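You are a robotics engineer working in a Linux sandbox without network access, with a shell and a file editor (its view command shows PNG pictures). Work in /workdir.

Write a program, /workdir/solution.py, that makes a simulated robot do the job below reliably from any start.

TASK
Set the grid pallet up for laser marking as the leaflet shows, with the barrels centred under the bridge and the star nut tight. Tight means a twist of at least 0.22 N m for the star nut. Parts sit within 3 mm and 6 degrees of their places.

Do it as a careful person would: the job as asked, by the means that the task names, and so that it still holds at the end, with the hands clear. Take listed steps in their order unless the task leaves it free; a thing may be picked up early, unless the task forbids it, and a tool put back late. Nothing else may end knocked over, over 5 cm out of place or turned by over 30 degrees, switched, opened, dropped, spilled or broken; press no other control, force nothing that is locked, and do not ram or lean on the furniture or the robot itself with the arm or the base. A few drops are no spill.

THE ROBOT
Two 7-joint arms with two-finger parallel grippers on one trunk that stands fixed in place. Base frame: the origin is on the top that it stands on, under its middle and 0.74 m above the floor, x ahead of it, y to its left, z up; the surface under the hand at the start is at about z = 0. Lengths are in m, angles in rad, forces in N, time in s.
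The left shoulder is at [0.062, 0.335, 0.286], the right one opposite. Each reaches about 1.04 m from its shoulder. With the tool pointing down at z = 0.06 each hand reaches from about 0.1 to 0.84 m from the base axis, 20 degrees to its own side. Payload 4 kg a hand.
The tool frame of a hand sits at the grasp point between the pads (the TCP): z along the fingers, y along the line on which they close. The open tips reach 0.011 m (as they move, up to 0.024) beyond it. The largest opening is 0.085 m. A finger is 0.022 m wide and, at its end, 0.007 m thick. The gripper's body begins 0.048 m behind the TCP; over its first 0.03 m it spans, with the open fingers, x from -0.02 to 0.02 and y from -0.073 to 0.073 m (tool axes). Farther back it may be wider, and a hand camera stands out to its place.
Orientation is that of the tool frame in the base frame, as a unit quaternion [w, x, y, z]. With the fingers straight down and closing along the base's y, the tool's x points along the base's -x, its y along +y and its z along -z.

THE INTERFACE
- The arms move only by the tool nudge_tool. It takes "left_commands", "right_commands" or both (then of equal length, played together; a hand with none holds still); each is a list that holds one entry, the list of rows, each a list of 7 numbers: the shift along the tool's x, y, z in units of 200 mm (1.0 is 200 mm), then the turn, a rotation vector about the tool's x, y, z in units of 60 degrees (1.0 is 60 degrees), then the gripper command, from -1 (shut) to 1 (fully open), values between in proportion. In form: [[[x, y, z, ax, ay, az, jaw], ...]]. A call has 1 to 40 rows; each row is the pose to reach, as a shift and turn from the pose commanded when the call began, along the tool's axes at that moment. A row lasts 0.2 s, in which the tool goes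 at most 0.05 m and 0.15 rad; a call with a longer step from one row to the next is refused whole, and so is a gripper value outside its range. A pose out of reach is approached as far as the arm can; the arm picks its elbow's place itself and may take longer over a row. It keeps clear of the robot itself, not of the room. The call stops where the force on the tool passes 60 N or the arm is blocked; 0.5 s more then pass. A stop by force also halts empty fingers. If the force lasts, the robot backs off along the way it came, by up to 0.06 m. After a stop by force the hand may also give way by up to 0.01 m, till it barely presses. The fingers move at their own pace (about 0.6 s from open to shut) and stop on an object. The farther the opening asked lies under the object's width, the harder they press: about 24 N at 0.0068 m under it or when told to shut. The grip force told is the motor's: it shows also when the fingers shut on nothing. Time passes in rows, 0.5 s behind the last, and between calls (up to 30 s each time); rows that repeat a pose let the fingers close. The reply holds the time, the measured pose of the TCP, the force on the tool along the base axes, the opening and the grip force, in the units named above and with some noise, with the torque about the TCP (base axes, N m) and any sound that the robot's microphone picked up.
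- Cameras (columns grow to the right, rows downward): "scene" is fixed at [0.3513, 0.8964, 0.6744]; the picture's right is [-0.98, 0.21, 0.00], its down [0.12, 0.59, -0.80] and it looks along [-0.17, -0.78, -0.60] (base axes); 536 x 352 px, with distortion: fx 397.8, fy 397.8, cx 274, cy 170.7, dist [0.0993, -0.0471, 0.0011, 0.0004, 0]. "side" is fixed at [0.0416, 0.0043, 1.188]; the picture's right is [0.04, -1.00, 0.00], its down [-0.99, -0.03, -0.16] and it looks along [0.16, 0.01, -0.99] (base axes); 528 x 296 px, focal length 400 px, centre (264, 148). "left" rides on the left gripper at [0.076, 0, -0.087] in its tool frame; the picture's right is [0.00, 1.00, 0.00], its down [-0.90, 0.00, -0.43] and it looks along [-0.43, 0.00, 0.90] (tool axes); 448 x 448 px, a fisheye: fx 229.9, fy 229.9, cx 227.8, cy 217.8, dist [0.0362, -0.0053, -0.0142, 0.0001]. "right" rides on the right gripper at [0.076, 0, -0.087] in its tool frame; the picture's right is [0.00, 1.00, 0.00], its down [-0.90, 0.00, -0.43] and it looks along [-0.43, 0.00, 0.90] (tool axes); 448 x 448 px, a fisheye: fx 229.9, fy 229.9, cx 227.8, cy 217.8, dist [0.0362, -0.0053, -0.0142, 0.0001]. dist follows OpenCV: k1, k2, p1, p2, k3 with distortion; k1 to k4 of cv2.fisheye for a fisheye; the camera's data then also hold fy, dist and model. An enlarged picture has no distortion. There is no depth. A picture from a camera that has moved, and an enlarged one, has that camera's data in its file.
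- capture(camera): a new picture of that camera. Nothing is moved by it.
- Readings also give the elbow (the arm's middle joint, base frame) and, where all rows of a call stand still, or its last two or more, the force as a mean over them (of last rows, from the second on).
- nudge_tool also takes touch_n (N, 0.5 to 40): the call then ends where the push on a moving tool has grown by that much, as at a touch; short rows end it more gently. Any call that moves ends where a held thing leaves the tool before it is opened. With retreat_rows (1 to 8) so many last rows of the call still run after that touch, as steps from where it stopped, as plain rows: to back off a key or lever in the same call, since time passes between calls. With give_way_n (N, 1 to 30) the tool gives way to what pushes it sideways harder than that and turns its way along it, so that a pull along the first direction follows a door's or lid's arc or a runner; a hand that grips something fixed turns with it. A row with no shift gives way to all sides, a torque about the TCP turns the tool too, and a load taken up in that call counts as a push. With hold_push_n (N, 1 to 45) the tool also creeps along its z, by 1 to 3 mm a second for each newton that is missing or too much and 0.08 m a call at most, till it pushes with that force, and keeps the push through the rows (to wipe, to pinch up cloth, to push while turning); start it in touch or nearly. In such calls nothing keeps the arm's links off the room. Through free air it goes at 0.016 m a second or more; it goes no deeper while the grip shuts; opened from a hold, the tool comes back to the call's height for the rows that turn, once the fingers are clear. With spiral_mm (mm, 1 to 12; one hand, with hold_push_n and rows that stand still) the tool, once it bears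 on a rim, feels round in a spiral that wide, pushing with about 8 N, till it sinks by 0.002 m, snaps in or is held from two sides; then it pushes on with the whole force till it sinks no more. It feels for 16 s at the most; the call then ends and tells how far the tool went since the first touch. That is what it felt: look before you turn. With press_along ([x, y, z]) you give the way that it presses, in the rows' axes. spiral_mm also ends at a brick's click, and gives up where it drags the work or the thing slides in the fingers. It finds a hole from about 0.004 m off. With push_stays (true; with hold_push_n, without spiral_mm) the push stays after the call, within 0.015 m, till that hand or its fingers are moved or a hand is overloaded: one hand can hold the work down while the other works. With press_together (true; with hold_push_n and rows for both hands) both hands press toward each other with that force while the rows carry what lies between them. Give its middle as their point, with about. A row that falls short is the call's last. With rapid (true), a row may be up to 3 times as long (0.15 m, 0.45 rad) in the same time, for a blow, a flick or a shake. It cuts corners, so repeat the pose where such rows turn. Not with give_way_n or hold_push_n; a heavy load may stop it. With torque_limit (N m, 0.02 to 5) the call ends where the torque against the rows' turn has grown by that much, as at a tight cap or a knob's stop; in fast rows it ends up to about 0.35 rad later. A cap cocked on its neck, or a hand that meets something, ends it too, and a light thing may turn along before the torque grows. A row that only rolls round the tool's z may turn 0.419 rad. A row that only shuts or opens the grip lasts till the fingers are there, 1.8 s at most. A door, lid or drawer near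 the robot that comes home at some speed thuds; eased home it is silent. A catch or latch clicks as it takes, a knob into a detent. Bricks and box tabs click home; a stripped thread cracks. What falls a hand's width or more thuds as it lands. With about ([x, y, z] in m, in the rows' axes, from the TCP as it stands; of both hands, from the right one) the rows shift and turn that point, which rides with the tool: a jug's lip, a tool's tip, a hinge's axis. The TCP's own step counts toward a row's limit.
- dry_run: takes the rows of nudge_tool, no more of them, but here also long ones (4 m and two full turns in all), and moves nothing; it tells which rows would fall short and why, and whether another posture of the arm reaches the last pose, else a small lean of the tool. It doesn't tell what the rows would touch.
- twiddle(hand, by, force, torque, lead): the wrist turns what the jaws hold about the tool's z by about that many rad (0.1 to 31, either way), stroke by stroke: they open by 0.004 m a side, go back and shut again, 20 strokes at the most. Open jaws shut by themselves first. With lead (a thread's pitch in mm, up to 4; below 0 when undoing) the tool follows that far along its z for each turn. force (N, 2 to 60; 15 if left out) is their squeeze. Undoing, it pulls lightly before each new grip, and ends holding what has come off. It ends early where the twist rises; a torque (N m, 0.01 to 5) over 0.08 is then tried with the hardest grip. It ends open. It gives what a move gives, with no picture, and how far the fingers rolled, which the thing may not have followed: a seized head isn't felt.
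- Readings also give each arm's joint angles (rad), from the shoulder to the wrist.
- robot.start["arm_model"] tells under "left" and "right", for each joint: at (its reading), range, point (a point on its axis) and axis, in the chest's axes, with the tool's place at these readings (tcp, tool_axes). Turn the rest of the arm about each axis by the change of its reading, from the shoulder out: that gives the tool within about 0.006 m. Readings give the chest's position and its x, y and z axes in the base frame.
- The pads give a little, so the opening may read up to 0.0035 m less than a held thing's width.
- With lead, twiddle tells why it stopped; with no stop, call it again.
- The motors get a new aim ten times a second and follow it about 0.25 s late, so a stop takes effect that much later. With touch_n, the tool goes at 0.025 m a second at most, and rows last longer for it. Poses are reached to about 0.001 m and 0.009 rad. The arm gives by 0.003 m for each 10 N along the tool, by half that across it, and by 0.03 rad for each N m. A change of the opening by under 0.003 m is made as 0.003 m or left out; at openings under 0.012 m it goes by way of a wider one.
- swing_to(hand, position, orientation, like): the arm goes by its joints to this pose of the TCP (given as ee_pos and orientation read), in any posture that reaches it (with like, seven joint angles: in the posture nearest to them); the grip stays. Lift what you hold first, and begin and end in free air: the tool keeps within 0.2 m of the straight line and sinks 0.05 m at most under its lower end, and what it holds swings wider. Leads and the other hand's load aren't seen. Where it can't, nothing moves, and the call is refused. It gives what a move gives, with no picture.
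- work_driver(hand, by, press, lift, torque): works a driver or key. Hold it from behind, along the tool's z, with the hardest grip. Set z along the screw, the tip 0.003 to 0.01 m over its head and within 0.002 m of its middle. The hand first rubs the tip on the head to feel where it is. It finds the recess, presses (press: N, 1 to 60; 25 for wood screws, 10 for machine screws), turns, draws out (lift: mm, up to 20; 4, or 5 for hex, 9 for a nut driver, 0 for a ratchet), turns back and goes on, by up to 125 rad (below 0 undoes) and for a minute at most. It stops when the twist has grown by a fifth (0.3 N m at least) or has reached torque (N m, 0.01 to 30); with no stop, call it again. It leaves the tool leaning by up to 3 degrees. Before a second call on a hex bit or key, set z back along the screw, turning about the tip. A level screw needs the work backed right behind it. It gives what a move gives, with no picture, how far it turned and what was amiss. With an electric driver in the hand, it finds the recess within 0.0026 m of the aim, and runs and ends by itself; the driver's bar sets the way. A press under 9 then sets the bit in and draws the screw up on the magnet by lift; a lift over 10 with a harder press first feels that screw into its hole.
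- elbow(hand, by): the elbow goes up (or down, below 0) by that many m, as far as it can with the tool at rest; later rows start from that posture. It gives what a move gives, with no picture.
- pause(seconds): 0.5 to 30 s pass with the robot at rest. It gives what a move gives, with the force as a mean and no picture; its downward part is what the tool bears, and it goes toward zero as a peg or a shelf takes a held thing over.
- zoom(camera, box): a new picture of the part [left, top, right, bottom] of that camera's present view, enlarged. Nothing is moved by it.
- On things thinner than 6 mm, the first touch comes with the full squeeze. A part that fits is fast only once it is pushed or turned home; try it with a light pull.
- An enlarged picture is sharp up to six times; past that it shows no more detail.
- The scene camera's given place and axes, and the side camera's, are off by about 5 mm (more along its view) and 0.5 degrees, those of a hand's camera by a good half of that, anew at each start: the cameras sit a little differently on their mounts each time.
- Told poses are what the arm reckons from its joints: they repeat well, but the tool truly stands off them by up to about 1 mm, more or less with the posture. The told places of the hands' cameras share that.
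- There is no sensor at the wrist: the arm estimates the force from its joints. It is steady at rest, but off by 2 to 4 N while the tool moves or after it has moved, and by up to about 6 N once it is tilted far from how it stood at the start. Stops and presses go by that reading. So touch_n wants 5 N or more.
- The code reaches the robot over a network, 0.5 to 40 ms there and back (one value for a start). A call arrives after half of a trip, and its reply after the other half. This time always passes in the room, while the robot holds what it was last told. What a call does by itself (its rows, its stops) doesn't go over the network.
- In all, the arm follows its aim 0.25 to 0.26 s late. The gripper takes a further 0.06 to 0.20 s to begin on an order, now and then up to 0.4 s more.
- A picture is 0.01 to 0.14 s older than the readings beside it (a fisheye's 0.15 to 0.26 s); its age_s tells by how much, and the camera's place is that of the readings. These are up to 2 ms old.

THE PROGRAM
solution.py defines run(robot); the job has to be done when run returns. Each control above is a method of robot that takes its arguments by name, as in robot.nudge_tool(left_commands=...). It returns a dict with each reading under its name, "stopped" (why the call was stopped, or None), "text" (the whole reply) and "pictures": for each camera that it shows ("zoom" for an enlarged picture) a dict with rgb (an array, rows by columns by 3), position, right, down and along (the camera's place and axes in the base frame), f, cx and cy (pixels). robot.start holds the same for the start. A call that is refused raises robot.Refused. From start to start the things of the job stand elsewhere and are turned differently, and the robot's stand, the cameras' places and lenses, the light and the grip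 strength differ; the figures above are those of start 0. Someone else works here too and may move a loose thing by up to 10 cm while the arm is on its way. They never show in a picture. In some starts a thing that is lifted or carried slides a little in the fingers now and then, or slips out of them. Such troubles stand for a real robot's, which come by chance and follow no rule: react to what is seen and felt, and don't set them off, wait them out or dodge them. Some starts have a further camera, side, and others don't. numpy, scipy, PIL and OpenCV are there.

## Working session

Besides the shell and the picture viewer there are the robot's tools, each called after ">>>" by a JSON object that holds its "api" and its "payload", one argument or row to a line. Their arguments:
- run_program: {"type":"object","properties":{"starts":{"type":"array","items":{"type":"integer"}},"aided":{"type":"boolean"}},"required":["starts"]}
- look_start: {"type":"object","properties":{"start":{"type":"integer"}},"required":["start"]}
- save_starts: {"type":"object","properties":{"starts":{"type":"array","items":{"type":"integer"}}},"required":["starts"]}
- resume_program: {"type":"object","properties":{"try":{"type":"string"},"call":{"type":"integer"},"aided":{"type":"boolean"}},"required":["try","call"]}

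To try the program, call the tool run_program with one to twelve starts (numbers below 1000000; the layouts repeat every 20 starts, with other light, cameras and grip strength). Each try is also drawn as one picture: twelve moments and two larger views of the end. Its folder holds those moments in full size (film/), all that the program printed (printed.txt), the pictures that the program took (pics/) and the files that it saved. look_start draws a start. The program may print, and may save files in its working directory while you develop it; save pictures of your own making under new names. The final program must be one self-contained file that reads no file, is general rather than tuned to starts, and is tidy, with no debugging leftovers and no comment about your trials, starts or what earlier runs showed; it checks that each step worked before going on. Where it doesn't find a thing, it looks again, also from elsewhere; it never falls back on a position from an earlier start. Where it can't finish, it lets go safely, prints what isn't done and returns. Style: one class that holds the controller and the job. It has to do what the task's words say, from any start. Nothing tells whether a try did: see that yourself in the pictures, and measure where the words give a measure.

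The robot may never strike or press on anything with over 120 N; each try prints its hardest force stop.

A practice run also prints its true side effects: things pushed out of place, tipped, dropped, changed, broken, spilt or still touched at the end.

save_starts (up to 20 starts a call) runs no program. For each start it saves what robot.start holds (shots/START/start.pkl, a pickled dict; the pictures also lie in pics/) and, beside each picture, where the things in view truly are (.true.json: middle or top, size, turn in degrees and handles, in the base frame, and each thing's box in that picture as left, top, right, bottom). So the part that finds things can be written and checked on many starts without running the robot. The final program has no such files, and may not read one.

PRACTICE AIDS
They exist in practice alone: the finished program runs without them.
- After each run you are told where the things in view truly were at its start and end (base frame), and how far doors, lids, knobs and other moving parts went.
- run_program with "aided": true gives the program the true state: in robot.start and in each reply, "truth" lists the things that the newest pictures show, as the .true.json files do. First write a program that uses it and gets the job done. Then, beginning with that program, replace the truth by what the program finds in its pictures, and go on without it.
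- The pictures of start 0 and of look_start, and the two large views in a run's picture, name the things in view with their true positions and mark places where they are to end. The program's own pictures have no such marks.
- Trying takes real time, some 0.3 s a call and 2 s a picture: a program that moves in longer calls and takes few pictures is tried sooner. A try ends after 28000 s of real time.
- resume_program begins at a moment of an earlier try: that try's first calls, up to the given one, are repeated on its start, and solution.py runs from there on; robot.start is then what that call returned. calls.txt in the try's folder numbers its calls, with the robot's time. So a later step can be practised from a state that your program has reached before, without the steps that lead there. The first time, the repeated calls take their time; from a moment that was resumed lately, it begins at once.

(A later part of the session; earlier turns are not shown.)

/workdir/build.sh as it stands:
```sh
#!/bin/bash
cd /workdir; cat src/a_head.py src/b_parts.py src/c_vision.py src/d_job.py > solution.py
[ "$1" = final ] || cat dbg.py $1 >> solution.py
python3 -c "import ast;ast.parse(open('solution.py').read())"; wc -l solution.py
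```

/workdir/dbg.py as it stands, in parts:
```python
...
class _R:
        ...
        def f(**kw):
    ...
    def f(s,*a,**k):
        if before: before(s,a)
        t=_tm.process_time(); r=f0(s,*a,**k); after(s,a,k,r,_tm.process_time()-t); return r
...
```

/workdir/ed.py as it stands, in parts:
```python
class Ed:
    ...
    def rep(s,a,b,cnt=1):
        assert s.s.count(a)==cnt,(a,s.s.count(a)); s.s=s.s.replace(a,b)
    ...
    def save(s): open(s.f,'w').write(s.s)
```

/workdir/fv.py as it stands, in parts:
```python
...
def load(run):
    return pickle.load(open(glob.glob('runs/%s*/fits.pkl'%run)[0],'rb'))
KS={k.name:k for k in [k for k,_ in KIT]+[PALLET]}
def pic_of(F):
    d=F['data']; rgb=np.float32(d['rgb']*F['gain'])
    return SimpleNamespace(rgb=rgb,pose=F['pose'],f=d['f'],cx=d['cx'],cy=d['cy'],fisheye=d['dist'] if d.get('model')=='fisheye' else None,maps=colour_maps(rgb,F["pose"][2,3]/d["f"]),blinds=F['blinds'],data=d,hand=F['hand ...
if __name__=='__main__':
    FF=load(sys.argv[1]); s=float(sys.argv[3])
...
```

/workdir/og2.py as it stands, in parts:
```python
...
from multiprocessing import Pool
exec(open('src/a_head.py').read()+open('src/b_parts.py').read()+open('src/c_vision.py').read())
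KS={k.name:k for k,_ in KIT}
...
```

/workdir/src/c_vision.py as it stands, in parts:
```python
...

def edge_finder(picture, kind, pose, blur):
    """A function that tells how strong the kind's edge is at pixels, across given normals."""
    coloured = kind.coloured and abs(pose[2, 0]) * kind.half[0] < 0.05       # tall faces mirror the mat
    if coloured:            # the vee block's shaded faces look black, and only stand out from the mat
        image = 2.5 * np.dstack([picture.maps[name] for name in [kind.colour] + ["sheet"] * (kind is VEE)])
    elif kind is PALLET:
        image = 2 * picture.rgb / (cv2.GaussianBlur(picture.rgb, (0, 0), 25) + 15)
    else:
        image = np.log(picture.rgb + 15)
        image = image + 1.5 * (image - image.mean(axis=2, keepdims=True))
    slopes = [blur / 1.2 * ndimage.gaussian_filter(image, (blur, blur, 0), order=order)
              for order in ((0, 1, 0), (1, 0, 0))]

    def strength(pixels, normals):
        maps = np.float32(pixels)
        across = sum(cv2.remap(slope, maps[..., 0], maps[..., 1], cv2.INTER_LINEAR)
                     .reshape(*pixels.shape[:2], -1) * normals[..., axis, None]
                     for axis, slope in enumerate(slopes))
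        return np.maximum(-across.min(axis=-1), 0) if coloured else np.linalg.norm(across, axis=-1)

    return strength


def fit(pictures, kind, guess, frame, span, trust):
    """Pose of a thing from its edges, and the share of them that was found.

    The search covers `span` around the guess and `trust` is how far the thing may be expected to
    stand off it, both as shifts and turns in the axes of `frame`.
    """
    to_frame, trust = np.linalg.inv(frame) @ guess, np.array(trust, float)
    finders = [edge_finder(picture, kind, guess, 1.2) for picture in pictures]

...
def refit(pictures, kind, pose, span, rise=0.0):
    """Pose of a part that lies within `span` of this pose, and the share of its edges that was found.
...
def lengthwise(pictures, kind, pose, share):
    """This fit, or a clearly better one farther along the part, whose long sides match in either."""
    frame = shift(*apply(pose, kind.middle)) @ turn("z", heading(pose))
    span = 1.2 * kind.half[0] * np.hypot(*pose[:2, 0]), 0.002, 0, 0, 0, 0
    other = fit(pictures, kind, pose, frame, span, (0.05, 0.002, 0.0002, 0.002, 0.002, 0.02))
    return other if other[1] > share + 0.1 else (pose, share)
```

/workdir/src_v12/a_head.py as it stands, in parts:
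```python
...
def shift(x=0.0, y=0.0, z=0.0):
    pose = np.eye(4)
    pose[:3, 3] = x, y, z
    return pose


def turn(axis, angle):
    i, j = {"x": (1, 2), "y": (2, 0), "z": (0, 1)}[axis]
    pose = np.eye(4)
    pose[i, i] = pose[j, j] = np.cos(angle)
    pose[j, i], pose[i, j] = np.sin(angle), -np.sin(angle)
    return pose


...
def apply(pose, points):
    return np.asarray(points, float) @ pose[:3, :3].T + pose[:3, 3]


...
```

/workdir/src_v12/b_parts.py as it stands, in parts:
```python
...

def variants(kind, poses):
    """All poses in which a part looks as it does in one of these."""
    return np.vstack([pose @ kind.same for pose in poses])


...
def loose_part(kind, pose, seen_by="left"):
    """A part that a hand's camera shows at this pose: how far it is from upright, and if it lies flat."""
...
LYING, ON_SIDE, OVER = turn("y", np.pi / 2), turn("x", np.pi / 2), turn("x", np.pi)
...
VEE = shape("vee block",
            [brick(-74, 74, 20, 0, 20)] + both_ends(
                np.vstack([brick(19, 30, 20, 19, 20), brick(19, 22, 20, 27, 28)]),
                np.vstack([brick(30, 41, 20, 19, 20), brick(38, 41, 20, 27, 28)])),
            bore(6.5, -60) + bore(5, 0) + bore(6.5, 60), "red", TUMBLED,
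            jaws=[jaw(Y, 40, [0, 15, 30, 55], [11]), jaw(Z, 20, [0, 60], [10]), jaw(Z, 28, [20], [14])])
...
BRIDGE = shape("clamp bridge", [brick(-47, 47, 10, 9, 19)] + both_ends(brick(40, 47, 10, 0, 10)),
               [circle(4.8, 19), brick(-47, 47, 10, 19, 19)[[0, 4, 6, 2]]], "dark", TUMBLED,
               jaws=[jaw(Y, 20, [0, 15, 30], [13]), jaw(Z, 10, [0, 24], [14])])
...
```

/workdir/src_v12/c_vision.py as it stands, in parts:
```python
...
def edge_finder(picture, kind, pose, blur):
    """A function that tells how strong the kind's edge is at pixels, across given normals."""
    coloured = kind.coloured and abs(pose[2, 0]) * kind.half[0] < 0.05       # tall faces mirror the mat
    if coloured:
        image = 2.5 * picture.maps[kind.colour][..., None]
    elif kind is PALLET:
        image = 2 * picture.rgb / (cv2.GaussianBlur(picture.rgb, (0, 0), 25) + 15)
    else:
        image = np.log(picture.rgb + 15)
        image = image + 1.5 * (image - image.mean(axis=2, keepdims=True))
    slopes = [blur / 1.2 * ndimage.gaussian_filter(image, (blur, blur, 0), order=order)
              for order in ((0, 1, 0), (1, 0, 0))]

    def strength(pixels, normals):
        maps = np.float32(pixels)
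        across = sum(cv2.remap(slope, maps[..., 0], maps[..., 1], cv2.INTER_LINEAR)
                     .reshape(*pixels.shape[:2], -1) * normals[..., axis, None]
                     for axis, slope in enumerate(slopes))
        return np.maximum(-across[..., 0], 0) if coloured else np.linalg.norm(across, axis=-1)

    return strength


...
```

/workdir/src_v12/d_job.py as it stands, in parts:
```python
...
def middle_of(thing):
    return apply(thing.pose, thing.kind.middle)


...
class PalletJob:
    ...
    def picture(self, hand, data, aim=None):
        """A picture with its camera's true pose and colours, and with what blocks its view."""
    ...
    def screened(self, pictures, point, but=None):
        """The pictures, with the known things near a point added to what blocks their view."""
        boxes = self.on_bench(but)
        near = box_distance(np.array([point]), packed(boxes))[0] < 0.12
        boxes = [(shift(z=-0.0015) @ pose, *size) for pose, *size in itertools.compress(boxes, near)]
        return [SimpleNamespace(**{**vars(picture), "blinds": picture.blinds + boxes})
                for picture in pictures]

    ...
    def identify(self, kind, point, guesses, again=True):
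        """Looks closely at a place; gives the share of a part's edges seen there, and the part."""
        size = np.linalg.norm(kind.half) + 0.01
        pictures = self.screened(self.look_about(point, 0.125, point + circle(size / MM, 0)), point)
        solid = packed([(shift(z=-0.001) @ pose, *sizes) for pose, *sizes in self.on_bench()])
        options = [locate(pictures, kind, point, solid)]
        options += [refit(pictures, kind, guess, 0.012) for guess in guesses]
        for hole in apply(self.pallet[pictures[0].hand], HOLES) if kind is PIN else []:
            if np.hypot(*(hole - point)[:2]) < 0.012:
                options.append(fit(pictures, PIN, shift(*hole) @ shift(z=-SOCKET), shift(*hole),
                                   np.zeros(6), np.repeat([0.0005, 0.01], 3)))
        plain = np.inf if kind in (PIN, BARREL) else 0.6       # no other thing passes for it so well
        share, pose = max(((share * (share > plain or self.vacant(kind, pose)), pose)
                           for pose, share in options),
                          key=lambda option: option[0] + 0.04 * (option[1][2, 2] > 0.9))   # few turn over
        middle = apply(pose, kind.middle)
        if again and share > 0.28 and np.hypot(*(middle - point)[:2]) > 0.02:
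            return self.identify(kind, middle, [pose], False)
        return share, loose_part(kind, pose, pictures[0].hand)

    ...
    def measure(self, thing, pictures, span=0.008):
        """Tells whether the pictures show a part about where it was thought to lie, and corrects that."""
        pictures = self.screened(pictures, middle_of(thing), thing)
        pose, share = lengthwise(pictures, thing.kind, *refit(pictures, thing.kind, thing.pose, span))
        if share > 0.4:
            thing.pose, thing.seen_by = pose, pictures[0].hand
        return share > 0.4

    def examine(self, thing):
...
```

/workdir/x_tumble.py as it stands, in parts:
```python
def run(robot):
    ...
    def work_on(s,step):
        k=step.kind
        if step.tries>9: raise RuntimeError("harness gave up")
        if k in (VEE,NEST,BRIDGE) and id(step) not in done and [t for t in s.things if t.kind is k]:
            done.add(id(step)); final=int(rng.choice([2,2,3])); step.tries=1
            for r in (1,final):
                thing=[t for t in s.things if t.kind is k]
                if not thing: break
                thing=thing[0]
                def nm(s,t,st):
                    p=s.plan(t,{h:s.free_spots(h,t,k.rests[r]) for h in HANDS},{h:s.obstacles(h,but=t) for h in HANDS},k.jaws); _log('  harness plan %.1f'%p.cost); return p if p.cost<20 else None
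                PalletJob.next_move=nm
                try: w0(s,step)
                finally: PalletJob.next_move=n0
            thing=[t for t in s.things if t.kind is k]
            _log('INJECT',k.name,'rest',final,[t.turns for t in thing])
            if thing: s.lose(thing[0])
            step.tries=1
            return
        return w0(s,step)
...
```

View /workdir/m1.png

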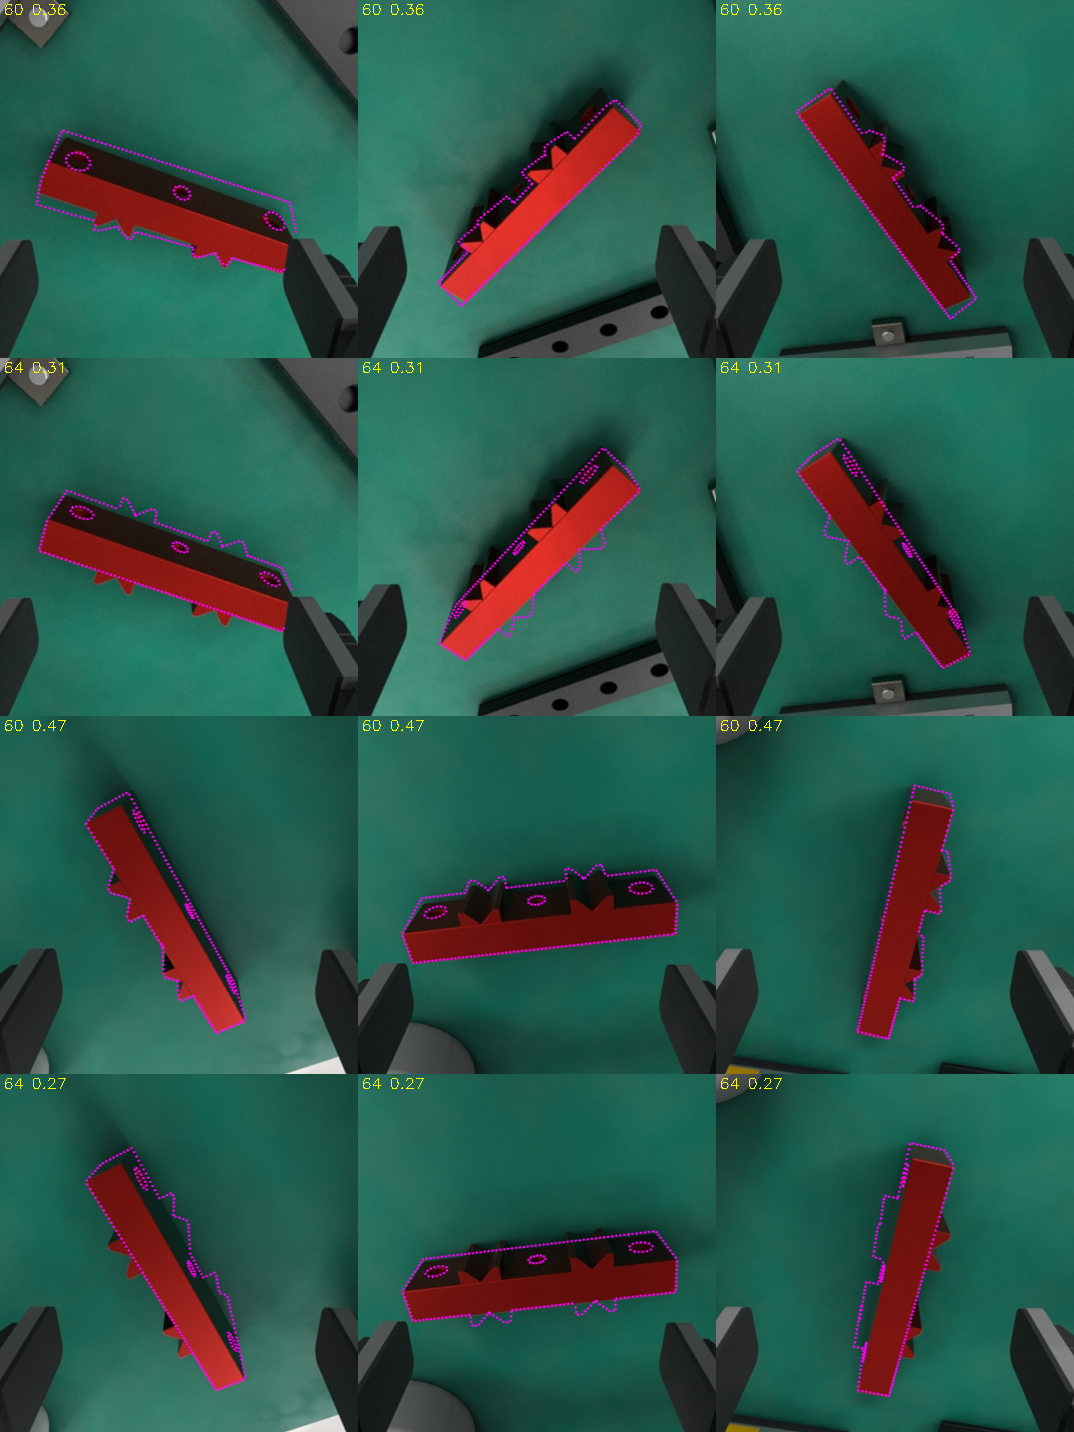

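```bash
cd /workdir; cp src_v12/c_vision.py src/c_vision.py; cat > fl3.py <<'E'
exec(open('fv.py').read().split("if __name__")[0])
from multiprocessing import Pool
src=open('src/c_vision.py').read()
a=src.index('def edge_finder'); b=src.index('def fit(')
base=src[a:b]
V={'plain':base.replace("< 0.05 ","< 0.05 and not (kind is VEE and abs(pose[2, 1]) > 0.7)"),
   'sheet':base.replace("2.5 * picture.maps[kind.colour][..., None]",'2.5 * np.dstack([picture.maps[name] for name in [kind.colour] + ["sheet"] * int(kind is VEE and abs(pose[2, 1]) > 0.7)])').replace("-across[..., 0]","-across.min(axis=-1)")}
def one(job):
    run,idx=job; FF=load(run); out=[]
    for i in idx:
        F=FF[i]; pics=[pic_of(p) for p in F['all']]; tr=[t for t in F['truth'] or [] if t['name']==VEE.name]
        s='%s %d old %.2f true %s '%(run,i,F['share'],(np.int32(np.array(tr[0]['centre'])*1e3),tr[0]['tilt']) if tr else '')
        for n,code in V.items():
            exec(code,globals())
            m=apply(F['guess'],VEE.middle)
            for yaw in (0,np.pi):
                P,sh=refit(pics,VEE,shift(*m)@turn('z',yaw)@shift(*-m)@F['guess'],0.012)
                s+='| %s %.2f %s %.0f'%(n[0],sh,np.round(apply(P,VEE.middle)*1e3),np.degrees(np.arccos(P[2,2])))
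        out.append(s)
    return out
J=[('048_start194',[64,77]),('048_start189',[64]),('048_start191',[97]),('047_start190',[99,114,173]),('047_start191',[60,98]),('047_start192',[72]),('039_start279',[42])]
for o in Pool(2).map(one,J): print('\n'.join(o))
E
time OMP_NUM_THREADS=1 python3 fl3.py
```

```text
048_start194 64 old 0.31 true (array([399, 165,  20], dtype=int32), 90) | p 0.64 [392. 163.  20.] 91| p 0.82 [399. 166.  21.] 90| s 0.38 [392. 163.  21.] 91| s 0.56 [399. 166.  21.] 89
048_start194 77 old 0.27 true (array([399, 165,  20], dtype=int32), 90) | p 0.64 [392. 163.  20.] 90| p 0.83 [399. 166.  20.] 90| s 0.40 [392. 163.  21.] 91| s 0.56 [399. 166.  21.] 90
048_start189 64 old 0.27 true (array([120, 138,  20], dtype=int32), 90) | p 0.59 [120. 130.  21.] 90| p 0.79 [120. 138.  21.] 90| s 0.40 [120. 130.  22.] 90| s 0.55 [120. 138.  22.] 90
048_start191 97 old 0.50 true (array([306, 258,  20], dtype=int32), 90) | p 0.92 [306. 258.  20.] 90| p 0.69 [299. 262.  20.] 90| s 0.75 [306. 258.  21.] 90| s 0.50 [299. 262.  21.] 90
047_start190 99 old 0.33 true (array([381, 563,  20], dtype=int32), 90) | p 0.65 [374. 560.  20.] 90| p 0.90 [381. 563.  20.] 90| s 0.47 [374. 560.  21.] 90| s 0.71 [382. 563.  21.] 89
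047_start190 114 old 0.35 true (array([337, 621,  20], dtype=int32), 90) | p 0.70 [330. 618.  20.] 89| p 0.91 [337. 621.  20.] 90| s 0.50 [330. 618.  21.] 89| s 0.70 [337. 621.  21.] 90
047_start190 173 old 0.24 true (array([376, 484,  14], dtype=int32), 0) | p 0.38 [379. 483.  20.] 92| p 0.38 [372. 480.  22.] 88| s 0.35 [379. 487.  21.] 94| s 0.31 [371. 481.  20.] 88
047_start191 60 old 0.46 true (array([222, 187,  20], dtype=int32), 90) | p 0.85 [223. 187.  21.] 90| p 0.65 [215. 189.  21.] 90| s 0.70 [222. 187.  22.] 90| s 0.47 [214. 189.  22.] 90
047_start191 98 old 0.25 true (array([299, -28,  14], dtype=int32), 180) | p 0.41 [299. -22.  23.] 89| p 0.45 [299. -32.  14.] 88| s 0.34 [303. -24.  16.] 92| s 0.33 [301. -32.  15.] 88
047_start192 72 old 0.27 true (array([ 480, -457,   14], dtype=int32), 180) | p 0.39 [ 473. -455.   19.] 89| p 0.42 [ 480. -455.   18.] 90| s 0.30 [ 472. -456.   18.] 91| s 0.30 [ 480. -456.   18.] 89
039_start279 42 old 0.34 true  | p 0.36 [491. 321.  18.] 91| p 0.37 [490. 312.  18.] 91| s 0.37 [490. 311.  20.] 90| s 0.36 [491. 321.  18.] 89
real	0m22.903s
user	0m41.626s
sys	0m1.047s
```

```bash
cd /workdir; python3 - <<'E'
from ed import Ed
e=Ed('src/c_vision.py')
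e.rep('''    coloured = kind.coloured and abs(pose[2, 0]) * kind.half[0] < 0.05       # tall faces mirror the mat
''','''    tall = abs(pose[2, 0]) * kind.half[0] > 0.05 or kind is VEE and abs(pose[2, 1]) > 0.7
    coloured = kind.coloured and not tall       # tall faces look black or mirror the mat
''')
e.save()
e=Ed('src/b_parts.py')
e.rep('''def variants(kind, poses):''','''def rolled(kind, pose):
    """A pose turned over about the part's length."""
    return pose @ shift(*kind.middle) @ OVER @ shift(*-kind.middle)


def variants(kind, poses):''')
e.save()
e=Ed('src/d_job.py')
e.rep('''        options += [refit(pictures, kind, guess, 0.012) for guess in guesses]
''','''        guesses = guesses + [rolled(kind, guess) for guess in guesses if abs(guess[2, 1]) > 0.7]
        options += [refit(pictures, kind, guess, 0.012) for guess in guesses]
''')
e.rep('''        pictures = self.screened(pictures, middle_of(thing), thing)
        pose, share = lengthwise(pictures, thing.kind, *refit(pictures, thing.kind, thing.pose, span))
        if share > 0.4:
            thing.pose, thing.seen_by = pose, pictures[0].hand
        return share > 0.4
''','''        kind, pictures = thing.kind, self.screened(pictures, middle_of(thing), thing)
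        pose, share = lengthwise(pictures, kind, *refit(pictures, kind, thing.pose, span))
        if share <= 0.4:
            return False
        thing.pose, thing.seen_by = pose, pictures[0].hand
        if kind in (VEE, BRIDGE):       # these look much the same when they have turned over
            pose, better = refit(pictures, kind, rolled(kind, pose), 0.01)
            if better > share + 0.1:
                vars(thing).update(vars(loose_part(kind, pose, thing.seen_by)))
        return True
''')
e.save()
E
cat > fl.py <<'E'
exec(open('fv.py').read().split("if __name__")[0])
from multiprocessing import Pool
def one(f):
    out=[]
    for i,F in enumerate(pickle.load(open(f,'rb'))):
        k=KS[F['kind']]
        if k not in (VEE,BRIDGE) or 'span' not in F: continue
        sp=F['span']
        if not (sp[0]==sp[1] and sp[0] in (0.004,0.008,0.016) and F['share']>0.4): continue
        pics=[pic_of(p) for p in F['all']]
        P,sh=fit(pics,k,F['guess'],F['frame'],F['span'],F['trust'])
        Q,s2=refit(pics,k,rolled(k,P),0.01)
        tr=[t for t in F['truth'] or [] if t['name']==k.name]
        out.append((f.split('/')[1],i,k.name,len(pics),sp[0],int(np.degrees(np.arccos(np.clip(P[2,2],-1,1)))),tr[0]['tilt'] if tr else -1,sh,s2))
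    return out
fs=[f for r in sys.argv[1:] for f in sorted(glob.glob('runs/%s*/fits.pkl'%r))]
R=sum(Pool(2).map(one,fs),[])
for k in (VEE,BRIDGE):
    r=[x for x in R if x[2]==k.name]; d=np.array([x[8]-x[7] for x in r])
    print(k.name,len(r),np.percentile(d,[0,10,50,90,100]))
    for x in r:
        if x[8]-x[7]>-0.05: print('  ',x[:7],np.array(x[7:]))
E
time OMP_NUM_THREADS=1 python3 fl.py 033 037 038 039 046 047 048
```

```text
vee block 224 [-0.46 -0.43 -0.39 -0.15  0.29]
   ('047_start189', 50, 'vee block', 1, 0.004, 89, 90) [0.89 0.88]
   ('047_start190', 149, 'vee block', 1, 0.008, 89, 90) [0.9  0.85]
   ('047_start191', 50, 'vee block', 1, 0.004, 89, 90) [0.89 0.88]
   ('047_start192', 50, 'vee block', 1, 0.004, 89, 90) [0.93 0.9 ]
   ('048_start189', 50, 'vee block', 1, 0.004, 89, 90) [0.89 0.89]
   ('048_start191', 87, 'vee block', 1, 0.004, 89, 90) [0.89 0.88]
   ('048_start191', 133, 'vee block', 1, 0.004, 0, 160) [0.79 0.86]
   ('048_start191', 135, 'vee block', 1, 0.008, 0, 160) [0.66 0.85]
   ('048_start191', 142, 'vee block', 1, 0.004, 0, 180) [0.56 0.85]
   ('048_start194', 50, 'vee block', 1, 0.004, 89, 90) [0.9  0.88]
   ('048_start196', 50, 'vee block', 1, 0.004, 89, 90) [0.9  0.89]
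   ('048_start196', 58, 'vee block', 1, 0.004, 179, 177) [0.72 0.67]
clamp bridge 237 [-0.37 -0.28 -0.19 -0.1   0.22]
   ('033_start243', 66, 'clamp bridge', 1, 0.008, 0, -1) [0.76 0.72]
   ('033_start248', 65, 'clamp bridge', 1, 0.008, 0, -1) [0.76 0.73]
   ('038_start263', 92, 'clamp bridge', 1, 0.008, 0, -1) [0.76 0.75]
   ('038_start268', 84, 'clamp bridge', 1, 0.008, 0, -1) [0.73 0.74]
   ('046_start170', 322, 'clamp bridge', 1, 0.008, 0, 0) [0.73 0.7 ]
   ('046_start184', 325, 'clamp bridge', 1, 0.004, 90, 90) [0.91 0.86]
   ('046_start188', 205, 'clamp bridge', 1, 0.008, 0, 0) [0.73 0.75]
   ('046_start188', 252, 'clamp bridge', 1, 0.004, 90, 90) [0.82 0.81]
   ('047_start192', 294, 'clamp bridge', 1, 0.004, 90, 90) [0.93 0.88]
   ('048_start193', 354, 'clamp bridge', 1, 0.008, 90, 90) [0.65 0.85]
   ('048_start193', 360, 'clamp bridge', 1, 0.004, 90, 90) [0.74 0.87]
   ('048_start193', 362, 'clamp bridge', 1, 0.008, 89, 90) [0.74 0.89]
   ('048_start193', 368, 'clamp bridge', 1, 0.004, 0, 179) [0.61 0.84]
   ('048_start193', 370, 'clamp bridge', 1, 0.008, 0, 179) [0.62 0.85]
real	1m59.111s
user	3m41.877s
sys	0m7.232s
```

```bash
cd /workdir; awk '$0 ~ /4[3-6][0-9]\.[0-9]/' runs/048_start189/calls.txt | cut -c1-330 | tail -22; head -3 runs/048_start189/calls.txt | cut -c1-300
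```

```text
240 432.7 s nudge_tool
241 434.0 s nudge_tool
242 435.0 s pause
243 435.1 s zoom
244 436.5 s nudge_tool
245 442.4 s nudge_tool
246 443.6 s nudge_tool
247 447.7 s nudge_tool
248 449.9 s swing_to
249 454.3 s nudge_tool
250 455.4 s nudge_tool
251 459.7 s nudge_tool
252 462.0 s swing_to
253 464.5 s swing_to
254 467.0 s nudge_tool
255 468.1 s nudge_tool
1 7.7 s swing_to
2 15.7 s swing_to
3 16.8 s nudge_tool
```

```bash
cd /workdir; cat > x_probe.py <<'E'

def run(robot):
    class S: pass
    r=robot.start
    print({k:v for k,v in r.items() if k.startswith('left')})
    print(r['text'][:1500])
    rows=[[0,0,0.02*i,0,0,0,-1] for i in range(1,6)]
    try: print(robot.dry_run(left_commands=[rows])['text'][:1000])
    except Exception as x: print(x)
    print(robot.nudge_tool(left_commands=[rows])['text'][:1500])
E
cp x_probe.py solution.py
```

```text
(no output)
```

>>> {"api": "resume_program", "payload": {
  "try": "048_start189",
  "call": 254,
  "aided": true
}}

```text
start 189: the program ran to its end; ended at 468 s after 2 calls; force stops 0; side effects: mp vee is still touched; picture: runs/049_start189/film.png
truly, at the start (base frame, m): locating pin middle [0.14, 0.352, 0.015], turned -58.0 degrees; locating pin middle [0.224, 0.116, 0.015], turned 49.0 degrees; locating pin middle [0.219, 0.231, 0.015], turned -36.0 degrees; locating pin middle [0.101, 0.197, 0.015], turned -116.0 degrees; sensor barrel middle [0.29, -0.347, 0.018], turned -90.0 degrees; sensor barrel middle [0.29, -0.399, 0.018], turned -90.0 degrees; plate nest middle [0.354, 0.217, 0.013], turned -71.0 degrees; vee block middle [0.391, 0.396, 0.014], turned -145.0 degrees; blank tag middle [0.29, -0.253, 0.016], turned -90.0 degrees; clamp bridge middle [0.349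, -0.149, 0.011], turned -2.0 degrees; star nut middle [0.151, -0.138, 0.013], turned -136.0 degrees; leaflet middle [0.569, 0.066, 0.133], turned -92.0 degrees
truly, at the end (base frame, m): locating pin middle [0.31, 0.06, 0.023], turned 21.0 degrees; locating pin middle [0.39, 0.02, 0.023], turned 150.0 degrees; locating pin middle [0.39, -0.1, 0.023], turned -25.0 degrees; locating pin middle [0.31, -0.02, 0.023], turned -105.0 degrees; sensor barrel middle [0.29, -0.347, 0.018], turned -90.0 degrees; sensor barrel middle [0.29, -0.399, 0.018], turned -90.0 degrees; plate nest middle [0.354, 0.217, 0.013], turned -71.0 degrees; vee block middle [0.416, 0.414, 0.075], turned 45.0 degrees; blank tag middle [0.29, -0.253, 0.016], turned -90.0 degrees; clamp bridge middle [0.349, -0.149, 0.011], turned -2.0 degrees; star nut middle [0.151, -0.138, 0.013], turned -136.0 degrees; leaflet middle [0.569, 0.066, 0.133], turned -92.0 degrees
{'left_ee_pos': [0.4223, 0.4208, 0.1536], 'left_orientation': [-0.025, 0.921, 0.384, 0.058], 'left_wrist_force': [-0.5, -3.9, 12.9], 'left_torque': [0.36, 0.27, -0.03], 'left_width': 0.04, 'left_finger_force': 32.0, 'left_joint angles': [-0.171, 0.3, 0.023, 2.08, 0.105, 0.663, -0.677], 'left_elbow': [0.1819, 0.3559, 0.688], "left joints allow a turn about the tool's z of": [4.887, -3.665]}
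clock: 467.0
left_ee_pos: [0.4223, 0.4208, 0.1536]
left_orientation: [-0.025, 0.921, 0.384, 0.058]
left_wrist_force: [-0.5, -3.9, 12.9]
left_torque: [0.36, 0.27, -0.03]
left_width: 0.04
left_finger_force: 32.0
left_joint angles: [-0.171, 0.3, 0.023, 2.08, 0.105, 0.663, -0.677]
left_elbow: [0.1819, 0.3559, 0.688]
right_ee_pos: [0.1992, -0.5968, 0.2994]
right_orientation: [0.0, 0.854, -0.521, -0.003]
right_wrist_force: [0.8, 0.1, -1.4]
right_torque: [0.08, 0.03, 0.19]
right_width: 0.0585
right_finger_force: 0.0
right_joint angles: [-1.904, 0.044, -0.834, 1.859, 0.037, 1.26, -0.038]
right_elbow: [0.0491, -0.34, 0.706]
left joints allow a turn about the tool's z of: [4.887, -3.665]
chest position: [0.0001, 0.0, 0.2856]
chest axes: [[1.0, 0.0, 0.0002], [0.0, 1.0, 0.0002], [-0.0002, -0.0002, 1.0]]
every row is in reach
clock: 468.5
left_ee_pos: [0.4262, 0.4244, 0.1403]
left_orientation: [-0.027, 0.92, 0.386, 0.064]
left_wrist_force: [1.8, -0.9, 24.9]
left_torque: [0.4, 0.27, 0.04]
left_width: 0.04
left_finger_force: 31.9
left_joint angles: [-0.164, 0.328, 0.035, 2.098, 0.117, 0.604, -0.689]
left_elbow: [0.1928, 0.3579, 0.6841]
right_ee_pos: [0.1992, -0.5968, 0.2994]
right_orientation: [0.0, 0.854, -0.521, -0.003]
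right_wrist_force: [1.1, 0.5, -1.1]
right_torque: [0.04, 0.02, 0.18]
right_width: 0.0585
right_finger_force: 0.2
right_joint angles: [-1.904, 0.044, -0.834, 1.859, 0.037, 1.26, -0.038]
right_elbow: [0.0491, -0.34, 0.706]
left joints allow a turn about the tool's z of: [4.887, -3.665]
chest position: [0.0, -0.0001, 0.2856]
chest axes: [[1.0, 0.0, 0.0003], [0.0, 1.0, 0.0002], [-0.0003, -0.0002, 1.0]]
```

```bash
cd /workdir; sed -i 's/step.tries>9/step.tries>12/' x_tumble.py; ./build.sh x_tumble.py; awk 'length>110' src/*.py
```

```text
1692 solution.py
```

>>> {"api": "run_program", "payload": {
  "starts": [191,193,194,197],
  "aided": true
}}

```text
start 191: the program ran to its end; ended at 837 s after 463 calls; force stops 8, the hardest at 73 N; side effects: none; picture: runs/050_start191/film.png
truly, at the start (base frame, m): locating pin middle [0.314, -0.009, 0.015], turned -31.0 degrees; locating pin middle [0.474, -0.129, 0.015], turned -158.0 degrees; locating pin middle [0.413, -0.026, 0.015], turned 75.0 degrees; locating pin middle [0.09, -0.085, 0.015], turned -83.0 degrees; sensor barrel middle [0.29, -0.547, 0.018], turned -90.0 degrees; sensor barrel middle [0.29, -0.599, 0.018], turned -90.0 degrees; plate nest middle [0.108, 0.19, 0.013], turned -96.0 degrees; vee block middle [0.5, 0.147, 0.014], turned -4.0 degrees; blank tag middle [0.29, -0.453, 0.016], turned -90.0 degrees; clamp bridge middle [0.417, -0.67, 0.01], turned 171.0 degrees; star nut middle [0.427, -0.474, 0.013], turned -89.0 degrees; leaflet middle [0.599, -0.195, 0.133], turned -89.0 degrees
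truly, at the end (base frame, m): locating pin middle [0.31, -0.14, 0.023], turned -56.0 degrees; locating pin middle [0.31, -0.22, 0.023], turned -118.0 degrees; sensor barrel middle [0.29, -0.547, 0.018], turned -90.0 degrees; sensor barrel middle [0.29, -0.599, 0.018], turned -90.0 degrees; plate nest middle [0.398, 0.125, 0.029], turned -68.0 degrees; vee block middle [0.389, -0.241, 0.034], turned 90.0 degrees; blank tag middle [0.29, -0.453, 0.016], turned -90.0 degrees; clamp bridge middle [0.417, -0.67, 0.01], turned 171.0 degrees; star nut middle [0.427, -0.474, 0.013], turned -89.0 degrees
Not done: the plate nest cannot be set down. Still to be set up: plate nest, blank tag, sensor barrel, sensor barrel, clamp bridge, star nut.

start 193: the program ran to its end; ended at 1716 s after 787 calls; force stops 0; side effects: none; picture: runs/050_start193/film.png
truly, at the start (base frame, m): locating pin middle [0.215, 0.056, 0.015], turned 77.0 degrees; locating pin middle [0.391, 0.188, 0.015], turned -19.0 degrees; locating pin middle [0.192, 0.26, 0.015], turned -96.0 degrees; locating pin middle [0.225, 0.164, 0.015], turned -63.0 degrees; sensor barrel middle [0.29, -0.297, 0.018], turned -90.0 degrees; sensor barrel middle [0.29, -0.349, 0.018], turned -90.0 degrees; plate nest middle [0.363, 0.405, 0.013], turned -143.0 degrees; vee block middle [0.493, 0.377, 0.014], turned -75.0 degrees; blank tag middle [0.29, -0.203, 0.016], turned -90.0 degrees; clamp bridge middle [0.393, -0.358, 0.01], turned -77.0 degrees; star nut middle [0.072, -0.109, 0.013], turned 38.0 degrees; leaflet middle [0.572, -0.076, 0.133], turned -90.0 degrees
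truly, at the end (base frame, m): locating pin middle [0.31, 0.11, 0.023], turned -123.0 degrees; sensor barrel middle [0.39, 0.041, 0.052], turned -90.0 degrees; sensor barrel middle [0.39, -0.019, 0.052], turned 90.0 degrees; plate nest middle [0.31, 0.069, 0.033], turned -90.0 degrees; vee block middle [0.39, 0.011, 0.034], turned 90.0 degrees; blank tag middle [0.31, 0.069, 0.044], turned -90.0 degrees; clamp bridge middle [0.39, 0.01, 0.061], turned 90.0 degrees; star nut middle [0.39, 0.01, 0.083], turned 166.0 degrees

start 194: the program ran to its end; ended at 1624 s after 797 calls; force stops 0; side effects: none; picture: runs/050_start194/film.png
truly, at the start (base frame, m): locating pin middle [0.305, 0.121, 0.015], turned 77.0 degrees; locating pin middle [0.183, -0.17, 0.015], turned -94.0 degrees; locating pin middle [0.261, -0.097, 0.015], turned 159.0 degrees; locating pin middle [0.221, 0.113, 0.015], turned 149.0 degrees; sensor barrel middle [0.29, -0.447, 0.018], turned -90.0 degrees; sensor barrel middle [0.29, -0.499, 0.018], turned -90.0 degrees; plate nest middle [0.076, 0.145, 0.013], turned 59.0 degrees; vee block middle [0.457, 0.127, 0.014], turned 102.0 degrees; blank tag middle [0.291, -0.36, 0.016], turned -86.0 degrees; clamp bridge middle [0.16, -0.406, 0.01], turned 113.0 degrees; star nut middle [0.364, -0.293, 0.013], turned -108.0 degrees; leaflet middle [0.575, -0.263, 0.133], turned -88.0 degrees
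truly, at the end (base frame, m): locating pin middle [0.39, -0.08, 0.023], turned 20.0 degrees; locating pin middle [0.39, -0.2, 0.023], turned -110.0 degrees; sensor barrel middle [0.391, -0.11, 0.052], turned -90.0 degrees; sensor barrel middle [0.39, -0.17, 0.052], turned -90.0 degrees; plate nest middle [0.309, -0.081, 0.033], turned 90.0 degrees; vee block middle [0.39, -0.14, 0.034], turned 90.0 degrees; blank tag middle [0.309, -0.081, 0.044], turned -90.0 degrees; clamp bridge middle [0.389, -0.141, 0.061], turned 90.0 degrees; star nut middle [0.39, -0.14, 0.083], turned 163.0 degrees

start 197: the program ran to its end; ended at 1412 s after 677 calls; force stops 0; side effects: none; picture: runs/050_start197/film.png
truly, at the start (base frame, m): locating pin middle [0.511, 0.288, 0.015], turned -87.0 degrees; locating pin middle [0.202, 0.245, 0.015], turned 68.0 degrees; locating pin middle [0.352, 0.428, 0.015], turned 173.0 degrees; locating pin middle [0.481, 0.339, 0.015], turned 169.0 degrees; sensor barrel middle [0.29, -0.347, 0.018], turned -90.0 degrees; sensor barrel middle [0.29, -0.399, 0.018], turned -90.0 degrees; plate nest middle [0.37, 0.246, 0.013], turned -94.0 degrees; vee block middle [0.157, 0.131, 0.014], turned 12.0 degrees; blank tag middle [0.29, -0.253, 0.016], turned -90.0 degrees; clamp bridge middle [0.22, -0.095, 0.01], turned -71.0 degrees; star nut middle [0.511, -0.308, 0.013], turned -33.0 degrees; leaflet middle [0.587, -0.014, 0.133], turned -92.0 degrees
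truly, at the end (base frame, m): locating pin middle [0.31, -0.02, 0.023], turned -98.0 degrees; locating pin middle [0.31, 0.06, 0.023], turned -168.0 degrees; locating pin middle [0.39, 0.02, 0.023], turned 117.0 degrees; locating pin middle [0.39, -0.1, 0.023], turned -179.0 degrees; sensor barrel middle [0.39, -0.01, 0.052], turned -90.0 degrees; sensor barrel middle [0.39, -0.07, 0.052], turned -90.0 degrees; plate nest middle [0.309, 0.02, 0.033], turned -90.0 degrees; vee block middle [0.39, -0.04, 0.034], turned -90.0 degrees; blank tag middle [0.31, 0.02, 0.044], turned -90.0 degrees; clamp bridge middle [0.39, -0.041, 0.061], turned 90.0 degrees; star nut middle [0.39, -0.04, 0.083], turned -12.0 degrees
```

```bash
cd /workdir; python3 sm.py 050 | cut -c1-700; awk '$1>640' runs/050_start191/log.txt | grep -v " Q \|before\|settle" | cut -c1-210 | tail -48
```

```text
050_start191 put 5 elb 0.3 t 836.6 SPIRAL@209 INJECT:blo@326 LOST:blo@326 loc.85 DET@369 STOP@399 TRAVEL:False@401 SLIP:blo@401 LOST:blo@402 loc.82 DET@429 INJECT:nes@619 LOST:nes@619 loc.66 DET@658 UNWIND:Tru@720 UNWIND:Tru@741 UNWIND:Tru@748 TRAVEL:False@750 ASIDE:nes@750 STOP@759 PUSH@764 PUSH@770 PUSH@776 ASIDE:nes@779 PUSH@790 STOP@795 STOP@797 STOP@800 STOP@803 PUSH@805 STOP@812 STOP@815 STOP@818 PUSH@821 Not done: the plate nest cannot be set down. Still to be set up: plate nest, blank tag, sensor barrel, sensor barrel, clamp bridge, star nut.
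050_start193 put 11 elb 0.44 t 1716.2 STOP@127 TRAVEL:False@131 SLIP:pin@131 LOST:pin@154 loc.65 LOST:pin@303 loc.15 loc.28 loc.15 loc.14 loc.00 loc.33 loc.25 loc.32 INJECT:blo@710 LOST:blo@710 loc.61 DET@739 LOST:nes@954 loc.80 INJECT:nes@982 LOST:nes@982 loc.80 DET@1026 INJECT:bri@1320 LOST:bri@1320 loc.58 DET@1350 
050_start194 put 11 elb 0.37 t 1623.7 INJECT:blo@332 LOST:blo@332 loc.63 DET@372 STOP@487 TRAVEL:False@487 SLIP:blo@487 LOST:blo@489 loc.48 INJECT:nes@679 LOST:nes@679 loc.66 DET@709 INJECT:bri@1148 LOST:bri@1148 loc.44 DET@1201 REFUSED:it@1302 UNWIND:Fal@1302 TRAVEL:False@1302 UNWIND:Tru@1318 SPIRAL@1375 
050_start197 put 11 elb 0.41 t 1411.6 INJECT:blo@314 LOST:blo@314 loc.80 DET@344 INJECT:nes@617 LOST:nes@617 loc.69 DET@646 INJECT:bri@980 LOST:bri@980 loc.77 DET@1033 
 757.8    fit#164 e nest  share 0.72 step [-16.3  -0.2   0.   -0.    0.  -17.9] [418.  123.7  59.7] yaw 179.1 tilt 89.9| true [426. 122.  51.] yaw -180.0 tilt 94
 759.5    nudge {} -> row 1 (right hand): the force on the tool passed its limit at 60 N (the readings are from after the stop) [379.5 120.1  71.5] F [-0.9, 0.9, -1.7] w 22.0 
 763.4    nudge {'touch_n': 6} -> row 3 (right hand): TOUCH [373.2 120.7  63.3] F [-0.4, 1.0, -0.8] w 22.0 
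 764.6    lower left 22.8
 764.6    nudge {'touch_n': 14} -> row 6 (right hand): TOUCH [372.7 120.9  62.6] F [-1.7, 0.7, 1.3] w 22.0 
 766.3    lower left 22.1
 768.4    fit#165 e nest  share 0.48 step [-0.  -0.9  3.6  0.1 -1.5 -2.8] [399.9 123.2  58.1] yaw 179.9 tilt 89.8| true [414. 124.  66.] yaw -179.0 tilt 90
 768.4    fit#166 e nest  share 0.52 step [-23.6   0.2   0.    0.1   0.  -14.9] [423.5 122.9  58.1] yaw 179.0 tilt 89.8| true [414. 124.  66.] yaw -179.0 tilt 90
 769.6    nudge {'touch_n': 6} -> row 3 (right hand): TOUCH [373.3 120.5  62.1] F [-0.8, 0.8, -0.7] w 22.0 
 770.8    lower left 25.2
 770.8    nudge {'touch_n': 14} -> row 5 (right hand): TOUCH [373.  120.6  62. ] F [0.1, 0.7, -0.2] w 22.0 
 772.3    lower left 25.1
 774.2    fit#167 e nest  share 0.49 step [-0.  -0.   0.9 -0.   2.6  0.3] [399.9 122.9  54.8] yaw 179.9 tilt 89.8| true [415. 124.  61.] yaw -178.0 tilt 90
 774.2    fit#168 e nest  share 0.51 step [-23.1   0.2  -0.   -0.   -0.   -4.6] [423.  122.6  54.8] yaw 179.6 tilt 89.8| true [415. 124.  61.] yaw -178.0 tilt 90
 775.6    nudge {'touch_n': 6} -> row 3 (right hand): TOUCH [374.2 119.7  60.7] F [-1.3, 2.0, -1.2] w 22.0 
 776.8    lower left 24.8
 776.8    nudge {'touch_n': 14} -> row 5 (right hand): TOUCH [373.1 120.2  60.6] F [-2.3, 1.6, 1.0] w 22.0 
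 778.4    lower left 24.7
 779.3 ASIDE plate nest
 786.3   TRAVEL right True [-0.4 -0.1 -0.1 -1.3  0.2 -3.9] elbow z 0.45 off 0.25
 787.3    fit#169 e nest  share 0.45 step [ 0.   0.1  1.2 -0.1  3.   5. ] [399.8 123.3  55.9] yaw -67.4 tilt 89.8| true [394. 137.  58.] yaw -66.0 tilt 90
 787.3    fit#170 e nest  share 0.54 step [-20.4   0.1  -0.   -0.   -0.1   1.3] [392.  142.2  55.8] yaw -67.3 tilt 89.8| true [394. 137.  58.] yaw -66.0 tilt 90
 788.8    nudge {'touch_n': 6} -> row 4 (right hand): TOUCH [412.3  99.2  58.7] F [-0.6, 0.6, -2.0] w 22.0 
 790.0    lower left 24.0
 790.0    nudge {'touch_n': 14} -> row 6 (right hand): TOUCH [413.   98.2  58.5] F [-0.7, -0.5, 0.1] w 22.0 
 791.7    lower left 23.8
 793.7    fit#171 e nest  share 0.61 step [  0.8   1.   18.   -0.2 -16.7   4.7] [398.6 123.1  72.8] yaw -67.1 tilt 90.0| true [394. 137.  54.] yaw -66.0 tilt 90
 793.7    fit#172 e nest  share 0.62 step [-0.2  0.  -0.   0.1 -0.1  3.5] [398.6 123.2  72.8] yaw -66.9 tilt 90.0| true [394. 137.  54.] yaw -66.0 tilt 90
 795.6    nudge {} -> row 1 (right hand): the force on the tool passed its limit at 64 N (the readings are from after the stop) [413.4 100.4  57.8] F [0.8, 0.2, -1.5] w 22.0 
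 797.9    nudge {} -> row 1 (right hand): the force on the tool passed its limit at 68 N (the readings are from after the stop) [413.3 101.   56.4] F [-1.0, 1.0, -1.9] w 22.0 
 800.9    nudge {} -> row 1 (right hand): the force on the tool passed its limit at 73 N (the readings are from after the stop) [414.2 102.   53.8] F [0.0, 0.7, -2.7] w 22.0 
 803.8    nudge {} -> row 1 (right hand): the force on the tool passed its limit at 67 N (the readings are from after the stop) [414.9 102.6  52.6] F [0.1, -1.5, 2.7] w 22.0 
 804.6    nudge {'touch_n': 6} -> row 3 (right hand): TOUCH [414.8 102.6  52.6] F [-0.4, 0.0, 0.8] w 22.0 
 805.8    lower left 35.8
 805.8    nudge {'touch_n': 14} -> row 6 (right hand): TOUCH [414.7 102.1  52.5] F [-0.7, -1.7, 1.1] w 22.0 
 807.5    lower left 35.7
 809.2    fit#173 e nest  share 0.76 step [ 0.2 -0.4 -1.7  0.1  6.9  9.1] [401.1 127.6  55.4] yaw -67.1 tilt 90.3| true [398. 137.  42.] yaw -66.0 tilt 90
 809.2    fit#174 e nest  share 0.79 step [-0.   0.1 -0.  -0.1  0.1  6.7] [401.2 127.7  55.3] yaw -66.7 tilt 90.3| true [398. 137.  42.] yaw -66.0 tilt 90
 812.1    nudge {} -> row 1 (right hand): the force on the tool passed its limit at 71 N (the readings are from after the stop) [415.5 102.   52.7] F [0.8, -2.0, 1.6] w 22.0 
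 815.0    nudge {} -> row 1 (right hand): the force on the tool passed its limit at 62 N (the readings are from after the stop) [415.5 100.9  52.7] F [-0.8, -2.9, 2.4] w 22.0 
 818.3    nudge {} -> row 1 (right hand): the force on the tool passed its limit at 63 N (the readings are from after the stop) [415.8 100.6  52.6] F [0.6, -2.3, 1.9] w 22.0 
 819.9    nudge {'touch_n': 6} -> row 3 (right hand): TOUCH [415.9 100.8  52.8] F [1.3, 1.1, 0.0] w 22.0 
 821.0    lower left 34.3
 821.0    nudge {'touch_n': 14} -> row 6 (right hand): TOUCH [415.4  98.9  52.9] F [0.9, 1.3, 0.5] w 22.0 
 822.6    lower left 34.4
 823.3    nudge {'touch_n': 6} -> row 2 (right hand): TOUCH [415.3  98.4  52.8] F [-0.2, -0.6, 1.2] w 22.0 
 824.3    lower left 52.8
 825.4    jaws 33.0 -> 33.6 N 0.1
```

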